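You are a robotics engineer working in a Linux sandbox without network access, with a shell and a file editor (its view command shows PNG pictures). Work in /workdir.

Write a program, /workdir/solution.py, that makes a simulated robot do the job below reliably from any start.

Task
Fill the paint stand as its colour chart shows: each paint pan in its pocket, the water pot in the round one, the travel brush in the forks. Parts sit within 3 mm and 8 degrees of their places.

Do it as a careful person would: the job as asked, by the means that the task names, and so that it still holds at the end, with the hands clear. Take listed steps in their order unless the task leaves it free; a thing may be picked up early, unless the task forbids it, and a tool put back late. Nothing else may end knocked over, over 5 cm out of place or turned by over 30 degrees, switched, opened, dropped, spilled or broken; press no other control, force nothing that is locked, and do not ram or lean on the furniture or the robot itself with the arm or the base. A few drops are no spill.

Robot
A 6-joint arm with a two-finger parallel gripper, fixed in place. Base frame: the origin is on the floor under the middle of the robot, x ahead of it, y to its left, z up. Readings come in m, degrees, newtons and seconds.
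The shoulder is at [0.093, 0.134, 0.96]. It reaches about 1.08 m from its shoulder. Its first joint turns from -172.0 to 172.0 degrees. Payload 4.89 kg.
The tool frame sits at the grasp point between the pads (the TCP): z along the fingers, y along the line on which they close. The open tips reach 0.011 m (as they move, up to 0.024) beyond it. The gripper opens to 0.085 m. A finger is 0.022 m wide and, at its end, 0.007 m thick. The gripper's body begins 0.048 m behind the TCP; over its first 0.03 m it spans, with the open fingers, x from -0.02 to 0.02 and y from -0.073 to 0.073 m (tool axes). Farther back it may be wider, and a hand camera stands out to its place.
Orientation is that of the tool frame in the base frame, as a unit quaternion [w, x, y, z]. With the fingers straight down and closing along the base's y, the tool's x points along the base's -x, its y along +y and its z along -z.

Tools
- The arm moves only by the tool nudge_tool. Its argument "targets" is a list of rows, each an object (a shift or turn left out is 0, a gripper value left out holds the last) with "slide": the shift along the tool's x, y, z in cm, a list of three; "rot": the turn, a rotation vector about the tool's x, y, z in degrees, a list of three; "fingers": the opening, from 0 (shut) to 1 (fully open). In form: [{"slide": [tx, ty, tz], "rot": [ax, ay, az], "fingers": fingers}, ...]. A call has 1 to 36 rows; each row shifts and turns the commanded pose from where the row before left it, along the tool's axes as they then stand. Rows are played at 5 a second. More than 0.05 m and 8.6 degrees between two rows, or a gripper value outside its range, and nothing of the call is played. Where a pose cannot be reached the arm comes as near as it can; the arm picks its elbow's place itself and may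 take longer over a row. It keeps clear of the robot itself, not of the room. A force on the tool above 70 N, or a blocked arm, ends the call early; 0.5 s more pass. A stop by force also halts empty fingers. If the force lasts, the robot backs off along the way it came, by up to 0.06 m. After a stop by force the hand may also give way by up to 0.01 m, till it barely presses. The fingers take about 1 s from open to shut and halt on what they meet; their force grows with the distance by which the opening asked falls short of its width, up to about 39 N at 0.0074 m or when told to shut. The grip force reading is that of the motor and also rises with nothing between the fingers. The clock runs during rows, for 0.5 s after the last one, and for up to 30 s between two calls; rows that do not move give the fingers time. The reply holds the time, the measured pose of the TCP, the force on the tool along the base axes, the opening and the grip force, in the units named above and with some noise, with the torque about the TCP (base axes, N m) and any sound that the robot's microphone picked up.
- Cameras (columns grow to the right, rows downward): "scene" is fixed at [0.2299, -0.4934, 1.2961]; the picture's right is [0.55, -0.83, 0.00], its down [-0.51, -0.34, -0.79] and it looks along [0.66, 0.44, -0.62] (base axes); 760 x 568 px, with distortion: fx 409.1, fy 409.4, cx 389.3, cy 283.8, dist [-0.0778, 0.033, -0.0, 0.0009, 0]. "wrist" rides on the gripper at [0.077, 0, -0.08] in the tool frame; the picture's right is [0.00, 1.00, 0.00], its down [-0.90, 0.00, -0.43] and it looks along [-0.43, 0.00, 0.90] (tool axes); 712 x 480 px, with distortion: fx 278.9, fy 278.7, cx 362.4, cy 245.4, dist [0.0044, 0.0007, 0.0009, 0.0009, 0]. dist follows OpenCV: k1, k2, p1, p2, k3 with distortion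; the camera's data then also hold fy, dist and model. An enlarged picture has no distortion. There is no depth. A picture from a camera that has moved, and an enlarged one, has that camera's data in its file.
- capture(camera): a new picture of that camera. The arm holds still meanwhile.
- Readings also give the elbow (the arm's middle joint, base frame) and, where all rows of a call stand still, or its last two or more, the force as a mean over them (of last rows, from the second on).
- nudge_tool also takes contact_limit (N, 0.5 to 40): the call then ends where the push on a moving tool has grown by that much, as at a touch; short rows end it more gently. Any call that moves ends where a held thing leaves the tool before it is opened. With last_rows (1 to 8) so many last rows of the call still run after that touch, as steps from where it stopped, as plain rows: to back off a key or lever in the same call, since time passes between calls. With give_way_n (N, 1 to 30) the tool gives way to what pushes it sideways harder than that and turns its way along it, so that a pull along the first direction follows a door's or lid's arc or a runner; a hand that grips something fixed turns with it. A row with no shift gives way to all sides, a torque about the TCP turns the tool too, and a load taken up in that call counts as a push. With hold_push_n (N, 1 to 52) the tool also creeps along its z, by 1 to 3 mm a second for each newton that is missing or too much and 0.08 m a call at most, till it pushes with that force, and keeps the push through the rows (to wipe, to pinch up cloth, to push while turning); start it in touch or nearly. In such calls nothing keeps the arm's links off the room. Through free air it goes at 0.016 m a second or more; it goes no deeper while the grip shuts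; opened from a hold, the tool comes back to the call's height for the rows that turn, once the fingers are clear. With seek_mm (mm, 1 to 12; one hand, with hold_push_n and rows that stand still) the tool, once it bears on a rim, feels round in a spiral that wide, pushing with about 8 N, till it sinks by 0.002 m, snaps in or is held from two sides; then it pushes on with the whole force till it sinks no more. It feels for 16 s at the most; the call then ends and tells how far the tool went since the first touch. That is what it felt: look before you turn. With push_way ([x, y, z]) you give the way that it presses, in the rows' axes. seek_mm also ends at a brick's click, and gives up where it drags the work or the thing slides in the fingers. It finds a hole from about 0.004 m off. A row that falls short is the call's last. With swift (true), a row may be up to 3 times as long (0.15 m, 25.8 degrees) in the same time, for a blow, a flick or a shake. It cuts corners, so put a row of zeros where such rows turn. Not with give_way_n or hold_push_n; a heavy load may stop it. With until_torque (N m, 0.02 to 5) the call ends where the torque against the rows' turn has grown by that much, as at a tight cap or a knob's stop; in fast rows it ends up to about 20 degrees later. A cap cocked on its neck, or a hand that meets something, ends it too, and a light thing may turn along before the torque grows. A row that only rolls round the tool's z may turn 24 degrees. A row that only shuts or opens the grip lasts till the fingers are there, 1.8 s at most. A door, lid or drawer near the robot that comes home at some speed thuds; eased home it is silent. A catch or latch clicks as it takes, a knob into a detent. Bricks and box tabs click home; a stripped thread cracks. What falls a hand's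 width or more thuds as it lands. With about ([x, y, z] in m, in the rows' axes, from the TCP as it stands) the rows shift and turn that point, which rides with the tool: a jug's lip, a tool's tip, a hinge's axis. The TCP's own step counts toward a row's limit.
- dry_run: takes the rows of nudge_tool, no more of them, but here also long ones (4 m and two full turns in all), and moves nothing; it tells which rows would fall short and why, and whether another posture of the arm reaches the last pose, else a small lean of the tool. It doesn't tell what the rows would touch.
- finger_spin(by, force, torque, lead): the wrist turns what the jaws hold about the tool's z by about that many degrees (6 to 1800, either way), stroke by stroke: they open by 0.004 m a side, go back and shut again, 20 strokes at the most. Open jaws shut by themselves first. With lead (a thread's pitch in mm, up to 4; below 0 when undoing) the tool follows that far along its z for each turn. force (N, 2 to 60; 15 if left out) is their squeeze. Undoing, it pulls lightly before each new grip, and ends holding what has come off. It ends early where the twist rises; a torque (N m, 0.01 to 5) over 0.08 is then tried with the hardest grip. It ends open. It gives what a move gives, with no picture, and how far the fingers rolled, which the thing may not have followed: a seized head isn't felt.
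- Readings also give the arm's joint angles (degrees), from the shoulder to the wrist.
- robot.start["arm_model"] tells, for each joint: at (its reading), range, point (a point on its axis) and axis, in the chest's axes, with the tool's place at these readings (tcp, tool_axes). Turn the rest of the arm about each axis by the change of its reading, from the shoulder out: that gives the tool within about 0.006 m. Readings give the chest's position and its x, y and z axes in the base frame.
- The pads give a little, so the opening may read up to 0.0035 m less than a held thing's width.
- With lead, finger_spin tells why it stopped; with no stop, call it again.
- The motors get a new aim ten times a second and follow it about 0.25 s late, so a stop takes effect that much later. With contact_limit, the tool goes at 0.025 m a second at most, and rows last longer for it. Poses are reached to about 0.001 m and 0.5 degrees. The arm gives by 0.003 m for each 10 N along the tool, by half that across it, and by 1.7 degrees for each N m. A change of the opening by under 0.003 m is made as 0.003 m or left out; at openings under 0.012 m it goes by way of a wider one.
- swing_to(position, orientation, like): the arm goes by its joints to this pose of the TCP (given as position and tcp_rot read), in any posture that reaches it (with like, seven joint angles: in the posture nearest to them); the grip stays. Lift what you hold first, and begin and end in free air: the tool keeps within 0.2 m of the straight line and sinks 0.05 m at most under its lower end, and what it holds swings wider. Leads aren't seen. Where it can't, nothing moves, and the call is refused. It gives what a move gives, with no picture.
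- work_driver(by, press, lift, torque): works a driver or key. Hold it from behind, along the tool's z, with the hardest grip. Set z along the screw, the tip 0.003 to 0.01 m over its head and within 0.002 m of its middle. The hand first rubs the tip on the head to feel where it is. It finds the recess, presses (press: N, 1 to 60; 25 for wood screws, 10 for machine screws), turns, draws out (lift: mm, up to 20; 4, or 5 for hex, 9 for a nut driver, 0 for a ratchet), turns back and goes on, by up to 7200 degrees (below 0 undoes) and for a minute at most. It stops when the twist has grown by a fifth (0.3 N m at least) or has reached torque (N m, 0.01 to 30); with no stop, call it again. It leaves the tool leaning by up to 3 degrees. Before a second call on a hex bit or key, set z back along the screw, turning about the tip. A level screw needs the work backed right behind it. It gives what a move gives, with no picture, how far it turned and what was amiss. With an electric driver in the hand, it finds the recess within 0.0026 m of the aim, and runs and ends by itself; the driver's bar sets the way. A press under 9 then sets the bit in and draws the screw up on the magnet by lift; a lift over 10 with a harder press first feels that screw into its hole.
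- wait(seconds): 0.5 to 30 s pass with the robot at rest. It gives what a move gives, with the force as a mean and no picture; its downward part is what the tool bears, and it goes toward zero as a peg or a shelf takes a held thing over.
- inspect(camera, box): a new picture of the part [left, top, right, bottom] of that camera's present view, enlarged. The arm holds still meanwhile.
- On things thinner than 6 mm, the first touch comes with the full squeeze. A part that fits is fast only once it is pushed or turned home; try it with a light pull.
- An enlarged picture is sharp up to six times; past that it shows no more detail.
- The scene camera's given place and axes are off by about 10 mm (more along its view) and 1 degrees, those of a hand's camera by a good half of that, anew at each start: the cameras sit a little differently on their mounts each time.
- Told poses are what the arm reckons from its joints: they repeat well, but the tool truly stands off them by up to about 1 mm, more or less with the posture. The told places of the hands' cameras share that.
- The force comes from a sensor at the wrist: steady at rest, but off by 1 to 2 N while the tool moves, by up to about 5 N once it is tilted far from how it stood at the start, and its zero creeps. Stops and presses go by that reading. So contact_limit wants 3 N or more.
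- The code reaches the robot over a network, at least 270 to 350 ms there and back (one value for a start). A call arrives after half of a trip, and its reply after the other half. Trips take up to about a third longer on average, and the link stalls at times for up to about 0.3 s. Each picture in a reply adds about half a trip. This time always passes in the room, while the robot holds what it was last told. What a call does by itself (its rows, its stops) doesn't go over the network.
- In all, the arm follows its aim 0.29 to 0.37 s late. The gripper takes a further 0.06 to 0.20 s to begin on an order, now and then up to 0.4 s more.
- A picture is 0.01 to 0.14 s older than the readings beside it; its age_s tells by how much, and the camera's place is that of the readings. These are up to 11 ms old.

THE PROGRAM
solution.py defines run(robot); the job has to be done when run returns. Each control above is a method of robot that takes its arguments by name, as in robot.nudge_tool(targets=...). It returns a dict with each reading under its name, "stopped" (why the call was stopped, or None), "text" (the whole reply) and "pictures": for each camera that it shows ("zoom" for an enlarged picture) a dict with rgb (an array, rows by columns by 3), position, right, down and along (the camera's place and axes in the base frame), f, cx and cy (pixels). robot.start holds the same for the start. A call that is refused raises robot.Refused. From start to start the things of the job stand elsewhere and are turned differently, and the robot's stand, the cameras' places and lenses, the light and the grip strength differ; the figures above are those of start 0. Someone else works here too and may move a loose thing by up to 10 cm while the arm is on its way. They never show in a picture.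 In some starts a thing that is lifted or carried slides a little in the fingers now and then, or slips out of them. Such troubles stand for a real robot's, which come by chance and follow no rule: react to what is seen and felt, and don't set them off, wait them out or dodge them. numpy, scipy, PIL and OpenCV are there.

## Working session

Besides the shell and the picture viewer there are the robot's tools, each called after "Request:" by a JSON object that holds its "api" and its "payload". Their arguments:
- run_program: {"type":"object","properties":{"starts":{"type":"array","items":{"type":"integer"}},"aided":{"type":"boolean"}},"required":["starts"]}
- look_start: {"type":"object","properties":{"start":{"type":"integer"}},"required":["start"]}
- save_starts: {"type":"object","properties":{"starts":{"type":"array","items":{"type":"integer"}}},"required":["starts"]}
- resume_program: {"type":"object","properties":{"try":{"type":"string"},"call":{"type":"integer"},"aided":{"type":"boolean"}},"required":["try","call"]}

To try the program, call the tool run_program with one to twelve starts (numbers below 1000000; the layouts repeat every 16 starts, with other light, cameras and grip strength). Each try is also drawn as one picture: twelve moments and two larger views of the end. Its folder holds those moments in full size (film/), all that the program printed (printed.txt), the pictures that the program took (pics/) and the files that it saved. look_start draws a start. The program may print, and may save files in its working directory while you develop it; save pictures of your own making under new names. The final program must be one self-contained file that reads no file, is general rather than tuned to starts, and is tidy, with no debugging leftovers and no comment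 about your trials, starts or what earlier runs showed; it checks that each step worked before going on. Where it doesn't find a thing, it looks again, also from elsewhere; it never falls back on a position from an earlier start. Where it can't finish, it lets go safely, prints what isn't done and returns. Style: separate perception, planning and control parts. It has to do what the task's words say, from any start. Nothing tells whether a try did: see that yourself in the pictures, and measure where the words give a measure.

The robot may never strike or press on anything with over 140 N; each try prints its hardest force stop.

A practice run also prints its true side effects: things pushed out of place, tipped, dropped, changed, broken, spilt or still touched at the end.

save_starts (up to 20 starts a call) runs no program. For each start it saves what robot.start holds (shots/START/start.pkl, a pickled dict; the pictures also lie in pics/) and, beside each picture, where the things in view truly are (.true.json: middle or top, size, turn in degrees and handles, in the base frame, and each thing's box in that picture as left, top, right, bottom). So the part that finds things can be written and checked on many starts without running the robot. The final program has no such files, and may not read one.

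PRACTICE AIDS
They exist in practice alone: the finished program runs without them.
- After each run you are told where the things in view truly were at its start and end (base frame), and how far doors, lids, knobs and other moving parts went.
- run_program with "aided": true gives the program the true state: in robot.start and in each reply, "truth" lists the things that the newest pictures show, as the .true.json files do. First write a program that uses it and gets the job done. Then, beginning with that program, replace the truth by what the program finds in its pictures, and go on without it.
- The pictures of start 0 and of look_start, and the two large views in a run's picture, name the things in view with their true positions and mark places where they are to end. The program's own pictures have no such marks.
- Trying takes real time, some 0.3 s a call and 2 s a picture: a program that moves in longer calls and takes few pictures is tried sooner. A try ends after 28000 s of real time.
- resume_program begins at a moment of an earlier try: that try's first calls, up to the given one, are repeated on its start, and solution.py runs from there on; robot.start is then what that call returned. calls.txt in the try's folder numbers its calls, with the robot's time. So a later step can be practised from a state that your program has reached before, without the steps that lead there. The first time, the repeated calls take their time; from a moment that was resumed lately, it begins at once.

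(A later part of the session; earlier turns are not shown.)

```bash
cd /workdir && cat dev/src/4_control.py dev/src/5_job.py
```

```text
# =============================================================================
# Control
# =============================================================================

class Setback(Exception):
    """A step did not work; what it was for can be tried again."""


class NotFound(Setback):
    """Something was looked for everywhere in vain."""


def tool_pose(reading):
    w, x, y, z = reading["tcp_rot"]
    return frame(reading["position"], Rotation.from_quat([x, y, z, w]).as_matrix())


class Arm:
    """Moves the tool and the fingers, and takes pictures with the hand camera."""
    ROW_TIME, MOST_ROWS, MOST_TURN = 0.2, 36, 7.0

    def __init__(self, robot):
        self.robot = robot
        self.chain = Chain(robot.start)
        self.reading = robot.start
        self.pose = tool_pose(robot.start)
        self.lens = robot.start["pictures"]["wrist"]
        self.told_mounts = [inverse(self.pose) @ camera_pose(self.lens)]
        self.mount_error = np.eye(4)
        self.held_width = None

    @property
    def opening(self):
        return self.reading["gripper_width"]

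    @property
    def told_mount(self):
        mean = np.mean(self.told_mounts, axis=0)
        return frame(mean[:3, 3], Rotation.from_matrix(mean[:3, :3]).as_matrix())

    @property
    def mount(self):
        return self.told_mount @ self.mount_error

    def play(self, rows, **options):
        """One call of the arm. Returns whether all of its rows were played."""
        try:
            self.reading = self.robot.nudge_tool(targets=rows, **options)
        except self.robot.Refused as refusal:
            self.pose = tool_pose(self.reading)
            raise Setback(f"the arm refused a move: {refusal}") from None
        cut_short = bool(self.reading["stopped"]) or "out of reach" in self.reading["text"]
        if cut_short:
            self.pose = tool_pose(self.reading)
        if self.held_width and self.opening < self.held_width - 2 * MM:
            self.held_width = None
            raise Setback("it slipped out of the fingers")
        return not cut_short

    def steps_to(self, start, goal, speed):
        """The poses of the rows of one leg, which begins and ends gently if it is fast."""
        turning = np.linalg.norm(rotation_between(start, goal))
        turning = max(turning, abs(self.chain.roll(goal) - self.chain.roll(start))) + 30 * distance(start, goal)
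        count = int(np.ceil(max(distance(start, goal) / (speed * self.ROW_TIME), turning / self.MOST_TURN)))
        paces = np.ones(count) if speed < 0.04 or count < 2 else np.r_[0.4, np.ones(count - 1), 0.6, 0.25]
        return [self.chain.between(start, goal, share) for share in np.cumsum(paces) / paces.sum()]

    def follow(self, waypoints, speed=0.2, guard=None, settle=0):
        """Goes through the waypoints; with a guard, only until that much force is met.

        Returns whether the last one was reached."""
        poses = [self.pose]
        for goal in waypoints:
            if not close(poses[-1], goal, 0.02 * MM, 0.02):
                poses += self.steps_to(poses[-1], goal, speed)
        poses += [poses[-1]] * settle
        options = {"contact_limit": guard} if guard else {}
        for first in range(0, len(poses) - 1, self.MOST_ROWS):
            chunk = poses[first:first + self.MOST_ROWS + 1]
            rows = [{"slide": (100 * apply(inverse(a), b[:3, 3])).tolist(), "rot": rotation_between(a, b).tolist()}
                    for a, b in zip(chunk, chunk[1:])]
            self.pose = chunk[-1]
            if not self.play(rows, **options):
                return False
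        return True

    def feel_in(self):
        """Presses down lightly and feels round until what is held sinks in.

        Returns the pose at which it was deepest, and takes the load off again."""
        self.play([{}, {}], hold_push_n=8, seek_mm=2, push_way=(-self.pose[2, :3]).tolist())
        deepest = self.pose = tool_pose(self.reading)
        self.follow([raised(deepest, 2 * MM)], speed=0.01, settle=1)
        self.pose = tool_pose(self.reading)
        return deepest

    def open_to(self, opening):
        self.held_width = None
        self.play([{"fingers": float(min(opening / Hand.WIDEST, 1))}, {}])

    def grasp(self, width):
        """Closes on something of this width. Returns whether that is what the fingers met."""
        self.open_to(max(width - 7 * MM, 0))
        if width - 4 * MM < self.opening < width + 1.5 * MM:
            self.held_width = self.opening
        return self.held_width is not None

    def look(self, points=None, margin=10):
        """A picture enlarged so that it just holds the points; without points, all of it."""
        size = np.array(self.lens["rgb"].shape[1::-1])
        middle, half = size / 2, size / 2
        if points is not None:
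            local = apply(inverse(self.pose @ self.mount), points)
            pixels = self.lens["f"] * local[:, :2] / np.maximum(local[:, 2:], 0.02)
            pixels = np.clip(pixels + (self.lens["cx"], self.lens["cy"]), 0, size)
            half = half * np.clip(np.max((np.ptp(pixels, axis=0) + 2 * margin) / size), 1 / 5.5, 1)
            middle = np.clip((pixels.min(axis=0) + pixels.max(axis=0)) / 2, half, size - half)
        box = [int(round(edge)) for edge in np.r_[middle - half, middle + half]]
        picture = self.robot.inspect(camera="wrist", box=box)["pictures"]["zoom"]
        self.told_mounts.append(inverse(tool_pose(self.reading)) @ camera_pose(picture))
        self.pose = camera_pose(picture) @ inverse(self.told_mount)
        return View(picture, self.pose, self.opening, self.mount_error)


class Pilot:
    """Brings the hand, and the part in it, from place to place clear of the scene."""

    def __init__(self, arm, scene):
        self.arm, self.scene = arm, scene
        self.part, self.hold = None, None       # what was last taken, and how

    def load(self):
        """The solid of the held part in the tool frame, or None."""
        return self.part.shape.SOLID.moved(self.hold.held) if self.part and self.arm.held_width else None

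    def roll(self):
        return self.arm.chain.roll(self.arm.pose)

    def travel(self, goal, speed=0.2, guard=None, settle=1):
        waypoints = [goal]
        if self.scene.stand is not None:
            room_at = partial(clearance, opening=self.arm.opening, solids=self.scene.obstacles(), load=self.load())
            waypoints = route(self.arm.chain, self.arm.pose, goal, self.scene.stand, room_at)
        if not self.arm.follow(waypoints, speed, guard, settle):
            raise Setback("the arm was stopped on its way")

    def back_off(self):
        way = way_out(self.arm.pose)
        self.arm.follow([self.arm.chain.eased(tool, 3 * MM) for tool in (way[1], way[-1])], speed=0.05, settle=1)

    def lower(self, tool):
        """Feels its way down to a pose and a little beyond. Returns how far above it the hand came to rest."""
        self.arm.follow([raised(tool, -1.5 * MM)], speed=0.006, guard=4)
        return (tool_pose(self.arm.reading) - tool)[2, 3]


# =============================================================================
# The job
# =============================================================================

class Scout:
    """Moves the hand camera about to keep the scene up to date."""
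    BENCH_HEIGHTS = (0.77, 0.73, 0.81)
    LOOKOUTS = [(0.74, -0.04, 1.11), (0.72, 0.04, 1.11), (0.70, 0.25, 1.11), (0.70, -0.33, 1.11),
                (0.55, 0.0, 1.11), (0.84, 0.0, 1.11)]

    def __init__(self, pilot):
        self.pilot, self.arm, self.scene, self.chain = pilot, pilot.arm, pilot.scene, pilot.arm.chain

    def look_from(self, tool, points=None, margin=0):
        self.pilot.travel(tool, settle=2)
        if not self.arm.held_width and self.arm.opening < Hand.WIDEST - 5 * MM:
            self.arm.open_to(Hand.WIDEST)
        return self.arm.look(points, margin)

    def overviews(self):
        for lookout in self.LOOKOUTS:
            yield self.look_from(self.chain.eased(self.chain.tool_at(np.array(lookout), -Z, 0)))

    def stand_views(self, count, enlarged=True):
        """Views of the stand from different sides."""
        for tool in calibration_viewpoints(self.chain, self.arm.mount, self.scene.stand, count):
            yield self.look_from(tool, apply(self.scene.stand, Stand.EXTENT) if enlarged else None, margin=20)

    # --- the stand -----------------------------------------------------------

    def survey(self):
        """Finds the stand, calibrates the camera on it, reads the chart and finds the parts."""
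        for overview in self.overviews():
            stands = (find_stand(overview, height) for height in self.BENCH_HEIGHTS)
            stand = next((stand for stand in stands if stand is not None), None)
            if stand is not None and self.study_stand(stand):
                overview.pose = overview.told @ self.arm.mount_error
                for _ in self.sweep([board[:3, 3] for board in self.boards_in(overview)]):
                    if all(part.pose is not None for part in self.scene.parts):
                        break
                return
        raise NotFound("the paint stand was not found")

    def study_stand(self, stand):
        self.scene.set_stand(stand)
        sights = [(view, find_stand(view, stand[2, 3])) for view in self.stand_views(6)]
        views, stands = ([sight[k] for sight in sights if sight[1] is not None] for k in (0, 1))
        stand = calibrate(views, stands) if len(views) >= 4 else None
        shades = [None] if stand is None else read_chart(views, stand)
        if any(shade is None for shade in shades):
            return False
        self.arm.mount_error = inverse(views[0].told) @ views[0].pose
        self.scene.set_stand(stand)
        for part, shade in zip(self.scene.parts, shades):
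            part.shade = shade
        return True

    def track_stand(self, view):
        """Refines the stand's pose from a view. Returns whether it was seen where it was thought to be."""
        scene, load = self.scene, self.pilot.load()
        screens = [part.solid for part in scene.missing() if part.pose is not None]
        screens += [load.moved(view.tool)] if load else []
        stand = see_stand(view, scene.stand, scene.contents(), screens)
        if stand is not None:
            scene.move_stand(stand)
        return stand is not None

    def locate_stand(self, view):
        """Makes sure of the stand's pose: from this view, or, if it has been moved, from others."""
        if self.track_stand(view):
            return
        scene = self.scene
        for view in itertools.chain([self.arm.look()], self.overviews()):
            if self.track_stand(view):
                return
            stand = find_stand(view, scene.stand[2, 3], scene.contents())
            if stand is not None:
                scene.move_stand(stand)
                self.track_stand(view)
                return
        raise NotFound("the paint stand is no longer found")

    def clutter(self):
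        scene = self.scene
        views = list(self.stand_views(3, enlarged=False))
        self.locate_stand(views[-1])
        return find_clutter(views, (*scene.stand[:2, 3], scene.table), scene.obstacles()[1:])

    # --- the parts -----------------------------------------------------------

    def boards_in(self, view):
        return find_boards(view, self.scene.table + Board.THICK, [self.scene.chart()])

    def observe(self, view, shape, height, around=None, radius=0.3):
        """Updates the poses of the loose parts of one shape that a view shows, and returns those parts."""
        scene, seen = self.scene, []
        sightings = find_parts(view, shape, height, partial(scene.rest_heights, shape), [scene.chart()], around, radius)
        parts = [part for part in scene.parts if part.shape is shape]
        mismatch = np.array([[mismatch_of(sighting, part.shade) for sighting in sightings] for part in parts])
        for row, column in zip(*linear_sum_assignment(np.minimum(mismatch, MISMATCH))):
            if mismatch[row, column] < MISMATCH and not parts[row].seated:
                scene.note_part(parts[row], sightings[column].pose)
                seen.append(parts[row])
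        return seen

    def sweep(self, likely):
        """Views from above, each taken in: of the likely spots, then all round the stand."""
        scene = self.scene
        spots = [scene.stand[:3, 3] + (x, y, 0) for x in (-0.1, 0.08) for y in np.arange(-2, 3) * 0.2]
        spots.sort(key=lambda spot: np.linalg.norm(spot - self.arm.pose[:3, 3]))
        for spot in likely + spots:
            target = np.r_[spot[:2], scene.table + Board.THICK]
            tool = overhead_viewpoint(self.chain, self.arm.mount, target, 0.26)
            if tool is None:
                continue
            view = self.look_from(tool, patch(frame(target), 0.24, 0.24, 3))
            self.track_stand(view)
            for shape, height in scene.usual_heights():
                self.observe(view, shape, height)
            for shape in {part.shape for part in scene.parts if part.pose is None}:
                self.observe(view, shape, scene.table + Brush.RADIUS * (shape is Brush))
            for board in self.boards_in(view):
                scene.note_board(board)
            yield view

    def examine(self, part, guesses, eye):
        """Measures from several sides how a part lies, which was guessed from this eye."""
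        scene = self.scene
        middle, size = apply(guesses[0], part.shape.SOLID.pose[:3, 3]), 2 * part.shape.SOLID.half.max() + 0.05
        views = [self.look_from(tool, patch(frame(middle), size, size, 3))
                 for tool in side_viewpoints(self.chain, self.arm.mount, scene, middle)]
        pose = see_fallen(views, part.shape, part.shade, guesses, eye, scene.screens(part)) if len(views) > 1 else None
        if pose is not None:
            scene.note_part(part, pose)

    def find(self, part):
        """Looks for a part, however it lies."""
        scene, tried = self.scene, []
        part.forget()
        for view in self.sweep([self.arm.pose[:3, 3]]):
            if part.pose is not None and not part.seated:
                self.examine(part, [part.pose], view.eye)
            guesses = [] if part.pose is not None else guess_fallen(view, part.shape, scene.table + Board.THICK / 2,
                                                                    scene.screens(part))
            for _ in range(2):
                taken = tried + [solid.pose for solid in scene.part_solids()]
                guesses = [guess for guess in guesses
                           if not any(in_line(view.eye, guess @ part.shape.SOLID.pose, pose) for pose in taken)]
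                if guesses and part.pose is None:
                    tried.append(guesses[0] @ part.shape.SOLID.pose)
                    self.examine(part, [guess for guess in guesses
                                        if in_line(view.eye, guess @ part.shape.SOLID.pose, tried[-1])][:3], view.eye)
            if part.pose is not None:
                return
        raise NotFound("it is not found anywhere")

    def still_there(self, part):
        """Looks at a part and its neighbours from where the hand is. Returns whether it has stayed put."""
        before, scene, level = part.pose, self.scene, self.scene.lies_level(part)
        middle, size = part.solid.pose[:3, 3], 2 * part.shape.SOLID.half.max() + 0.08
        view = self.arm.look(patch(frame(middle), size, size, 3), margin=0)
        for shape, height in scene.usual_heights():
            if shape is not Brush and not (level and shape is part.shape):
                self.observe(view, shape, height, middle, size)
        if level:
            seen = part in self.observe(view, part.shape, before[2, 3], middle, size)
        else:
            fit = fit_freely([view], part.shape, before, scene.screens(part))
            part.pose, seen = before, fit.support > 0.55 and distance(fit.pose, before) < 8 * MM
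        if not seen:
            self.pilot.back_off()
            self.find(part)
        return seen and distance(part.pose, before) < 6 * MM

    def measure_hold(self):
        pilot = self.pilot
        view = self.arm.look(pilot.load().moved(self.arm.pose).corners(), margin=14)
        pose = see_in_hand(view, pilot.part.shape, view.tool @ pilot.hold.held)
        if pose is not None:
            pilot.hold = replace(pilot.hold, held=inverse(view.tool) @ pose)

    def sits(self, part, view):
        """Whether a view shows the part in its seat."""
        scene = self.scene
        sighting = SEE[part.shape](view, scene.stand @ part.seat, spread_of(2, 2, 0, 0, 0, 3), narrowing(1.5),
                                   [scene.chart()] + scene.part_solids([part]))
        if sighting and mismatch_of(sighting, part.shade) < MISMATCH:
            scene.note_part(part, sighting.pose)
            return part.seated
        return False

    def check_seats(self):
        """Looks the stand over, and forgets the parts that no view shows in their seats."""
        doubtful = [part for part in self.scene.parts if part.seated]
        for view in self.stand_views(3):
            self.locate_stand(view)
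            doubtful = [part for part in doubtful if not self.sits(part, view)]
            if not doubtful:
                return
        for part in doubtful:
            part.forget()


class Job:
    ROUNDS, ATTEMPTS, SLIDES = 3, 7, 4

    def __init__(self, robot):
        self.arm, self.scene = Arm(robot), Scene()
        self.chain = self.arm.chain
        self.pilot = Pilot(self.arm, self.scene)
        self.scout = Scout(self.pilot)
        self.slides_left = self.SLIDES
        self.way_back = np.eye(4)       # from the stand to where it was before the hand slid it

    # --- one part ------------------------------------------------------------

    def plan_pick(self, part):
        """The pick, and whether it can go straight on to the seat."""
        direct = part.tilt < 30 and plan_transfer(self.chain, self.scene, part, part.pose, self.pilot.roll())
        stop = direct or plan_rescue(self.chain, self.scene, part, self.pilot.roll())
        if stop is None:
            raise Setback("there is no room or reach to take it")
        return stop, bool(direct)

    def pick(self, part):
        """Takes a part from where it lies. Returns whether the hold suits its seat."""
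        arm, pilot, confirmed = self.arm, self.pilot, False
        for _ in range(5):
            stop, direct = self.plan_pick(part)
            way = way_out(stop.tool)
            if abs(arm.opening - stop.opening) > MM:
                arm.open_to(stop.opening)
            if not (confirmed and close(arm.pose, way[-1], 8 * MM, 5)):
                pilot.travel(way[-1])
            if confirmed:
                break
            confirmed = self.scout.still_there(part)
        else:
            raise Setback("it does not stay where it is seen")
        if not arm.follow(way[2::-1], speed=0.025, guard=5, settle=1):
            raise Setback("the fingers met something on the way down")
        if not arm.grasp(stop.hold.width):
            arm.open_to(max(stop.opening, arm.opening + 5 * MM))
            raise Setback("the fingers did not close on it")
        pilot.part, pilot.hold = part, stop.hold
        part.forget()
        pilot.back_off()
        return direct

    def plan_seating(self, part):
        stop = seat_stop(self.chain, self.scene.stand, part, self.pilot.hold, self.pilot.roll())
        if stop is None:
            raise Setback("it cannot reach its place as it is held")
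        return stop

    def line_up(self, part, height):
        """Brings the held part over its seat until a fresh look at both agrees, and returns the stop."""
        pilot, scene = self.pilot, self.scene
        for _ in range(4):
            stop = self.plan_seating(part)
            seat = inverse(scene.stand) @ stop.pose
            pilot.travel(raised(stop.tool, height), speed=0.025, guard=7, settle=3)
            self.scout.measure_hold()
            window = Stand.BASE_SOLID.corners() * (0.75 if part.shape is Pan else 1.3)
            self.scout.locate_stand(self.arm.look(apply(stop.pose, window)))
            stop = replace(stop, hold=pilot.hold, pose=scene.stand @ seat)
            if close(self.arm.pose, raised(stop.tool, height), 2.5 * MM, 3):
                return stop
        raise Setback("it does not line up with its place")

    def place(self, part):
        """Puts the held part into its seat, lets go and checks it."""
        arm, pilot, scene = self.arm, self.pilot, self.scene
        sinks = HANDLING[part.shape].sinks
        hover = sinks + 11 * MM
        gate = frame(scene.stand[:3, :3] @ (0, -45 * MM, hover + 25 * MM)) @ self.plan_seating(part).tool
        pilot.travel(self.chain.eased(gate), speed=0.15)
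        self.scout.locate_stand(arm.look(apply(scene.stand, Stand.BASE_SOLID.corners())))
        for _ in range(3):
            stop = self.line_up(part, hover)
            tool, left = stop.tool, hover
            if arm.follow([raised(tool, hover - 2 * MM), raised(tool, sinks + 2 * MM)], 0.025, guard=5, settle=1):
                left = pilot.lower(tool)
            if 1.5 * MM < left < sinks + 1.5 * MM:
                left = (arm.feel_in() - tool)[2, 3]
            if left < 1.5 * MM:
                break
            arm.follow([raised(tool, hover)], speed=0.03)
        else:
            raise Setback("it does not go in")
        arm.open_to(stop.opening)
        pilot.back_off()
        view = arm.look(apply(stop.pose, Stand.BASE_SOLID.corners() * 0.75))
        part.pose, part.seated = stop.pose, True
        self.scout.track_stand(view)
        if not self.scout.sits(part, view):
            self.scout.find(part)
        if not part.seated:
            raise Setback("it does not sit in its place")

    def set_down(self):
        """Leaves the held part on a free spot; if there is none, on what lies under the hand."""
        arm, pilot, part = self.arm, self.pilot, self.pilot.part
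        stop = plan_set_down(self.chain, self.scene, part, pilot.hold, arm.pose)
        if stop:
            pilot.travel(way_out(stop.tool)[-1], speed=0.15)
        depth = (arm.pose if stop is None else stop.tool)[2, 3] - self.scene.table
        if stop is None or arm.follow(way_out(stop.tool)[1:2], speed=0.025, guard=5):
            if arm.follow([raised(arm.pose, -depth - 10 * MM)], speed=0.008, guard=4):
                raise Setback("there is nothing under it to set it on")
        part.pose = arm.pose @ pilot.hold.held
        arm.open_to(stop.opening if stop else pilot.hold.width + 5 * MM)
        pilot.back_off()
        if part.tilt > 4:
            part.forget()

    def recover(self):
        """After a setback: gets the hand empty and clear."""
        for _ in range(3):
            try:
                if self.arm.held_width and not self.pilot.load():
                    self.arm.open_to(30 * MM)
                self.pilot.back_off()
                if self.pilot.load():
                    self.set_down()
                return
            except Setback as setback:
                print(f"While letting go: {setback}.")

    def fit(self, part):
        """Gets one part into its seat."""
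        for _ in range(self.ATTEMPTS):
            try:
                self.bring_seats_in_reach()
                if part.pose is None:
                    self.scout.find(part)
                if not part.seated and not self.pick(part):
                    self.set_down()
                    continue
                if not part.seated:
                    self.place(part)
                return
            except Setback as setback:
                print(f"Setback with {part.name}: {setback}.")
                part.forget()
                self.recover()
                if isinstance(setback, NotFound):
                    return

    # --- the stand -----------------------------------------------------------

    def slide_stand(self, way):
        """Takes the stand by the top of its chart and slides it along a way over the table."""
        arm, pilot, scene = self.arm, self.pilot, self.scene
        pinch, back = plan_pinch(self.chain, way), shift(z=-PINCH_BACK)
        arm.open_to(30 * MM)
        pilot.travel(way[0] @ pinch @ back, settle=2)
        self.scout.locate_stand(arm.look())
        if not close(scene.stand @ pinch @ back, arm.pose, 4 * MM, 3):
            return
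        if not arm.follow([way[0] @ pinch], speed=0.025, guard=5, settle=1):
            raise Setback("the fingers met something on the way to the chart")
        pilot.part = None
        if arm.grasp(Stand.CHART_THICK):
            arm.follow([pose @ pinch for pose in way[1:]], speed=0.025, guard=14, settle=1)
            scene.move_stand(arm.pose @ inverse(pinch))
            self.way_back = inverse(scene.stand) @ way[0] @ self.way_back
        arm.open_to(30 * MM)
        arm.follow([arm.pose @ back], speed=0.05)
        self.scout.locate_stand(next(self.scout.stand_views(1)))

    def bring_seats_in_reach(self):
        scene = self.scene
        while self.slides_left and out_of_reach(self.chain, scene.stand, scene.missing()):
            self.slides_left -= 1
            goal = plan_slide(self.chain, scene, self.scout.clutter())
            if goal is None:
                self.slides_left = 0
            else:
                self.slide_stand(sliding(scene.stand, goal))

    def put_stand_back(self):
        for _ in range(3):
            if close(self.way_back, np.eye(4), 25 * MM, 20):
                return
            way = sliding(self.scene.stand, self.scene.stand @ self.way_back)
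            while way and not (slide_is_free(self.scene, way) and plan_pinch(self.chain, way) is not None):
                way.pop()
            if len(way) > 1:
                self.slide_stand(way)

    # --- all of it -----------------------------------------------------------

    def fill(self):
        for shape in (Pan, Pot, Brush):
            waiting = [part for part in self.scene.missing() if part.shape is shape]
            while waiting:
                part = easiest(self.chain, self.scene, waiting, self.pilot.roll())
                self.fit(part)
                waiting = [other for other in waiting if other is not part and not other.seated]

    def run(self):
        try:
            self.scout.survey()
        except Setback as setback:
            print(f"Nothing is done: {setback}.")
            return
        for _ in range(self.ROUNDS):
            self.fill()
            try:
                self.put_stand_back()
                self.scout.check_seats()
            except Setback as setback:
                print(f"Setback with the stand: {setback}.")
                self.recover()
                continue
            if not self.scene.missing():
                break
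        missing = [part.name for part in self.scene.missing()]
        print(f"Not in place: {', '.join(missing)}." if missing else "The stand is filled.")


def run(robot):
    Job(robot).run()
```

Request:
{"api": "run_program", "payload": {"starts": [17,18,20,28], "aided": true}}

```text
start 17: the program ran to its end; ended at 1177 s after 439 calls; force stops 0; side effects: none; picture: runs/013_start17/film.png
truly, at the start (base frame, m): paint stand middle [0.771, -0.113, 0.813], turned -90.0 degrees; yellow paint pan middle [0.82, 0.197, 0.772], turned -82.0 degrees; orange paint pan middle [0.768, -0.399, 0.772], turned -10.0 degrees; red paint pan middle [0.727, 0.138, 0.772], turned 174.0 degrees; pink paint pan middle [0.714, -0.293, 0.772], turned -100.0 degrees; purple paint pan middle [0.82, 0.145, 0.772], turned -105.0 degrees; blue paint pan middle [0.765, 0.183, 0.772], turned 105.0 degrees; teal paint pan middle [0.774, -0.291, 0.772], turned -75.0 degrees; green paint pan middle [0.818, 0.091, 0.772], turned -65.0 degrees; brown paint pan middle [0.77, -0.347, 0.772], turned -95.0 degrees; black paint pan middle [0.774, 0.105, 0.772], turned -7.0 degrees; water pot middle [0.712, -0.389, 0.782], turned -90.0 degrees; travel brush middle [0.828, -0.346, 0.782], turned -90.0 degrees
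truly, at the end (base frame, m): paint stand middle [0.771, -0.113, 0.813], turned -90.0 degrees; yellow paint pan middle [0.791, -0.024, 0.77], turned -90.0 degrees; orange paint pan middle [0.739, -0.024, 0.77], turned 90.0 degrees; red paint pan middle [0.791, -0.055, 0.77], turned 90.0 degrees; pink paint pan middle [0.739, -0.055, 0.77], turned -91.0 degrees; purple paint pan middle [0.791, -0.086, 0.77], turned -90.0 degrees; blue paint pan middle [0.739, -0.086, 0.77], turned 90.0 degrees; teal paint pan middle [0.79, -0.118, 0.77], turned -90.0 degrees; green paint pan middle [0.739, -0.117, 0.77], turned -91.0 degrees; brown paint pan middle [0.79, -0.149, 0.77], turned -90.0 degrees; black paint pan middle [0.739, -0.149, 0.77], turned -91.0 degrees; water pot middle [0.78, -0.197, 0.78], turned -81.0 degrees; travel brush middle [0.701, -0.116, 0.785], turned -90.0 degrees; front bumper middle [0.993, -0.073, 0.751], turned -12.0 degrees; wood chip middle [0.978, -0.126, 0.751], turned -102.0 degrees; rear bumper middle [1.017, -0.04, 0.751], turned -49.0 degrees
seated 12 real s 902 pics 152

start 18: the program ran to its end; ended at 1264 s after 438 calls; force stops 0; side effects: none; picture: runs/013_start18/film.png
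truly, at the start (base frame, m): paint stand middle [0.849, -0.035, 0.813], turned 13.0 degrees; yellow paint pan middle [0.87, 0.297, 0.772], turned -82.0 degrees; orange paint pan middle [0.846, -0.299, 0.772], turned 13.0 degrees; red paint pan middle [0.82, 0.207, 0.772], turned 164.0 degrees; pink paint pan middle [0.739, -0.228, 0.772], turned -85.0 degrees; purple paint pan middle [0.87, 0.245, 0.772], turned -105.0 degrees; blue paint pan middle [0.774, 0.295, 0.772], turned -20.0 degrees; teal paint pan middle [0.807, -0.219, 0.772], turned -139.0 degrees; green paint pan middle [0.778, 0.218, 0.772], turned 94.0 degrees; brown paint pan middle [0.807, -0.266, 0.772], turned -80.0 degrees; black paint pan middle [0.822, 0.267, 0.772], turned -135.0 degrees; water pot middle [0.762, -0.322, 0.782], turned -75.0 degrees; travel brush middle [0.863, -0.25, 0.782], turned -75.0 degrees; brush board middle [0.807, -0.264, 0.768], turned -75.0 degrees
truly, at the end (base frame, m): paint stand middle [0.849, -0.035, 0.813], turned 13.0 degrees; yellow paint pan middle [0.759, -0.036, 0.77], turned 13.0 degrees; orange paint pan middle [0.771, -0.086, 0.77], turned 13.0 degrees; red paint pan middle [0.789, -0.029, 0.77], turned -167.0 degrees; pink paint pan middle [0.801, -0.08, 0.77], turned -167.0 degrees; purple paint pan middle [0.819, -0.021, 0.77], turned 13.0 degrees; blue paint pan middle [0.831, -0.072, 0.77], turned 13.0 degrees; teal paint pan middle [0.849, -0.015, 0.77], turned -167.0 degrees; green paint pan middle [0.861, -0.065, 0.77], turned -167.0 degrees; brown paint pan middle [0.88, -0.007, 0.77], turned 13.0 degrees; black paint pan middle [0.892, -0.058, 0.77], turned -167.0 degrees; water pot middle [0.928, -0.007, 0.78], turned 66.0 degrees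; travel brush middle [0.869, -0.101, 0.785], turned 13.0 degrees; brush board middle [0.807, -0.264, 0.768], turned -75.0 degrees; wood chip middle [1.028, -0.027, 0.751], turned -102.0 degrees; front bumper middle [1.043, 0.027, 0.751], turned -12.0 degrees
seated 12 real s 996 pics 127

start 20: the program ran to its end; ended at 1431 s after 475 calls; force stops 0; side effects: none; picture: runs/013_start20/film.png
truly, at the start (base frame, m): paint stand middle [0.92, -0.058, 0.813], turned 80.0 degrees; yellow paint pan middle [0.919, 0.231, 0.772], turned -85.0 degrees; orange paint pan middle [0.86, -0.341, 0.772], turned -97.0 degrees; red paint pan middle [0.87, 0.2, 0.772], turned -42.0 degrees; pink paint pan middle [0.808, -0.245, 0.772], turned -109.0 degrees; purple paint pan middle [0.92, 0.195, 0.772], turned -105.0 degrees; blue paint pan middle [0.856, 0.25, 0.772], turned 142.0 degrees; teal paint pan middle [0.868, -0.252, 0.772], turned -84.0 degrees; green paint pan middle [0.895, 0.138, 0.772], turned -73.0 degrees; brown paint pan middle [0.855, -0.307, 0.772], turned -104.0 degrees; black paint pan middle [0.826, 0.193, 0.772], turned -90.0 degrees; water pot middle [0.791, -0.339, 0.782], turned -99.0 degrees; travel brush middle [0.913, -0.315, 0.782], turned -99.0 degrees; pan board middle [0.87, 0.195, 0.758], turned -90.0 degrees
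truly, at the end (base frame, m): paint stand middle [0.92, -0.061, 0.813], turned 95.0 degrees; yellow paint pan middle [0.908, -0.15, 0.77], turned 95.0 degrees; orange paint pan middle [0.959, -0.146, 0.77], turned -86.0 degrees; red paint pan middle [0.905, -0.119, 0.77], turned -86.0 degrees; pink paint pan middle [0.957, -0.116, 0.77], turned 95.0 degrees; purple paint pan middle [0.903, -0.089, 0.77], turned 95.0 degrees; blue paint pan middle [0.955, -0.085, 0.77], turned 95.0 degrees; teal paint pan middle [0.9, -0.058, 0.77], turned 95.0 degrees; green paint pan middle [0.952, -0.053, 0.77], turned 95.0 degrees; brown paint pan middle [0.898, -0.026, 0.77], turned -85.0 degrees; black paint pan middle [0.95, -0.023, 0.77], turned 95.0 degrees; water pot middle [0.904, 0.022, 0.78], turned -73.0 degrees; travel brush middle [0.989, -0.051, 0.785], turned 95.0 degrees; pan board middle [0.87, 0.195, 0.758], turned -90.0 degrees; front bumper middle [1.093, -0.023, 0.751], turned -12.0 degrees; wood chip middle [1.078, -0.077, 0.751], turned -102.0 degrees
seated 12 real s 1123 pics 145

start 28: the program ran to its end; ended at 2740 s after 878 calls; force stops 0; side effects: none; picture: runs/013_start28/film.png
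truly, at the start (base frame, m): paint stand middle [0.907, -0.102, 0.813], turned 65.0 degrees; yellow paint pan middle [0.92, 0.197, 0.772], turned -82.0 degrees; orange paint pan middle [0.868, -0.399, 0.772], turned -10.0 degrees; red paint pan middle [0.821, 0.117, 0.772], turned 129.0 degrees; pink paint pan middle [0.814, -0.293, 0.772], turned -100.0 degrees; purple paint pan middle [0.92, 0.145, 0.772], turned -105.0 degrees; blue paint pan middle [0.824, 0.195, 0.772], turned -20.0 degrees; teal paint pan middle [0.874, -0.291, 0.772], turned -75.0 degrees; green paint pan middle [0.918, 0.091, 0.772], turned -65.0 degrees; brown paint pan middle [0.87, -0.347, 0.772], turned -95.0 degrees; black paint pan middle [0.87, 0.153, 0.772], turned 153.0 degrees; water pot middle [0.812, -0.389, 0.782], turned -90.0 degrees; travel brush middle [0.928, -0.346, 0.782], turned -90.0 degrees
truly, at the end (base frame, m): paint stand middle [0.84, -0.101, 0.813], turned 51.0 degrees; yellow paint pan middle [0.77, -0.156, 0.77], turned -130.0 degrees; orange paint pan middle [0.809, -0.189, 0.77], turned 51.0 degrees; red paint pan middle [0.789, -0.132, 0.77], turned -129.0 degrees; pink paint pan middle [0.829, -0.165, 0.77], turned 51.0 degrees; purple paint pan middle [0.808, -0.108, 0.77], turned -129.0 degrees; blue paint pan middle [0.848, -0.142, 0.77], turned 51.0 degrees; teal paint pan middle [0.828, -0.085, 0.77], turned 51.0 degrees; green paint pan middle [0.869, -0.117, 0.77], turned -129.0 degrees; brown paint pan middle [0.848, -0.06, 0.77], turned 51.0 degrees; black paint pan middle [0.888, -0.093, 0.77], turned -129.0 degrees; water pot middle [0.885, -0.029, 0.78], turned -45.0 degrees; travel brush middle [0.897, -0.141, 0.785], turned 51.0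 degrees; brush board middle [0.87, -0.345, 0.768], turned -90.0 degrees; front bumper middle [1.093, -0.073, 0.751], turned -12.0 degrees; pan board middle [0.87, 0.145, 0.758], turned -90.0 degrees
seated 12 real s 2066 pics 307
```

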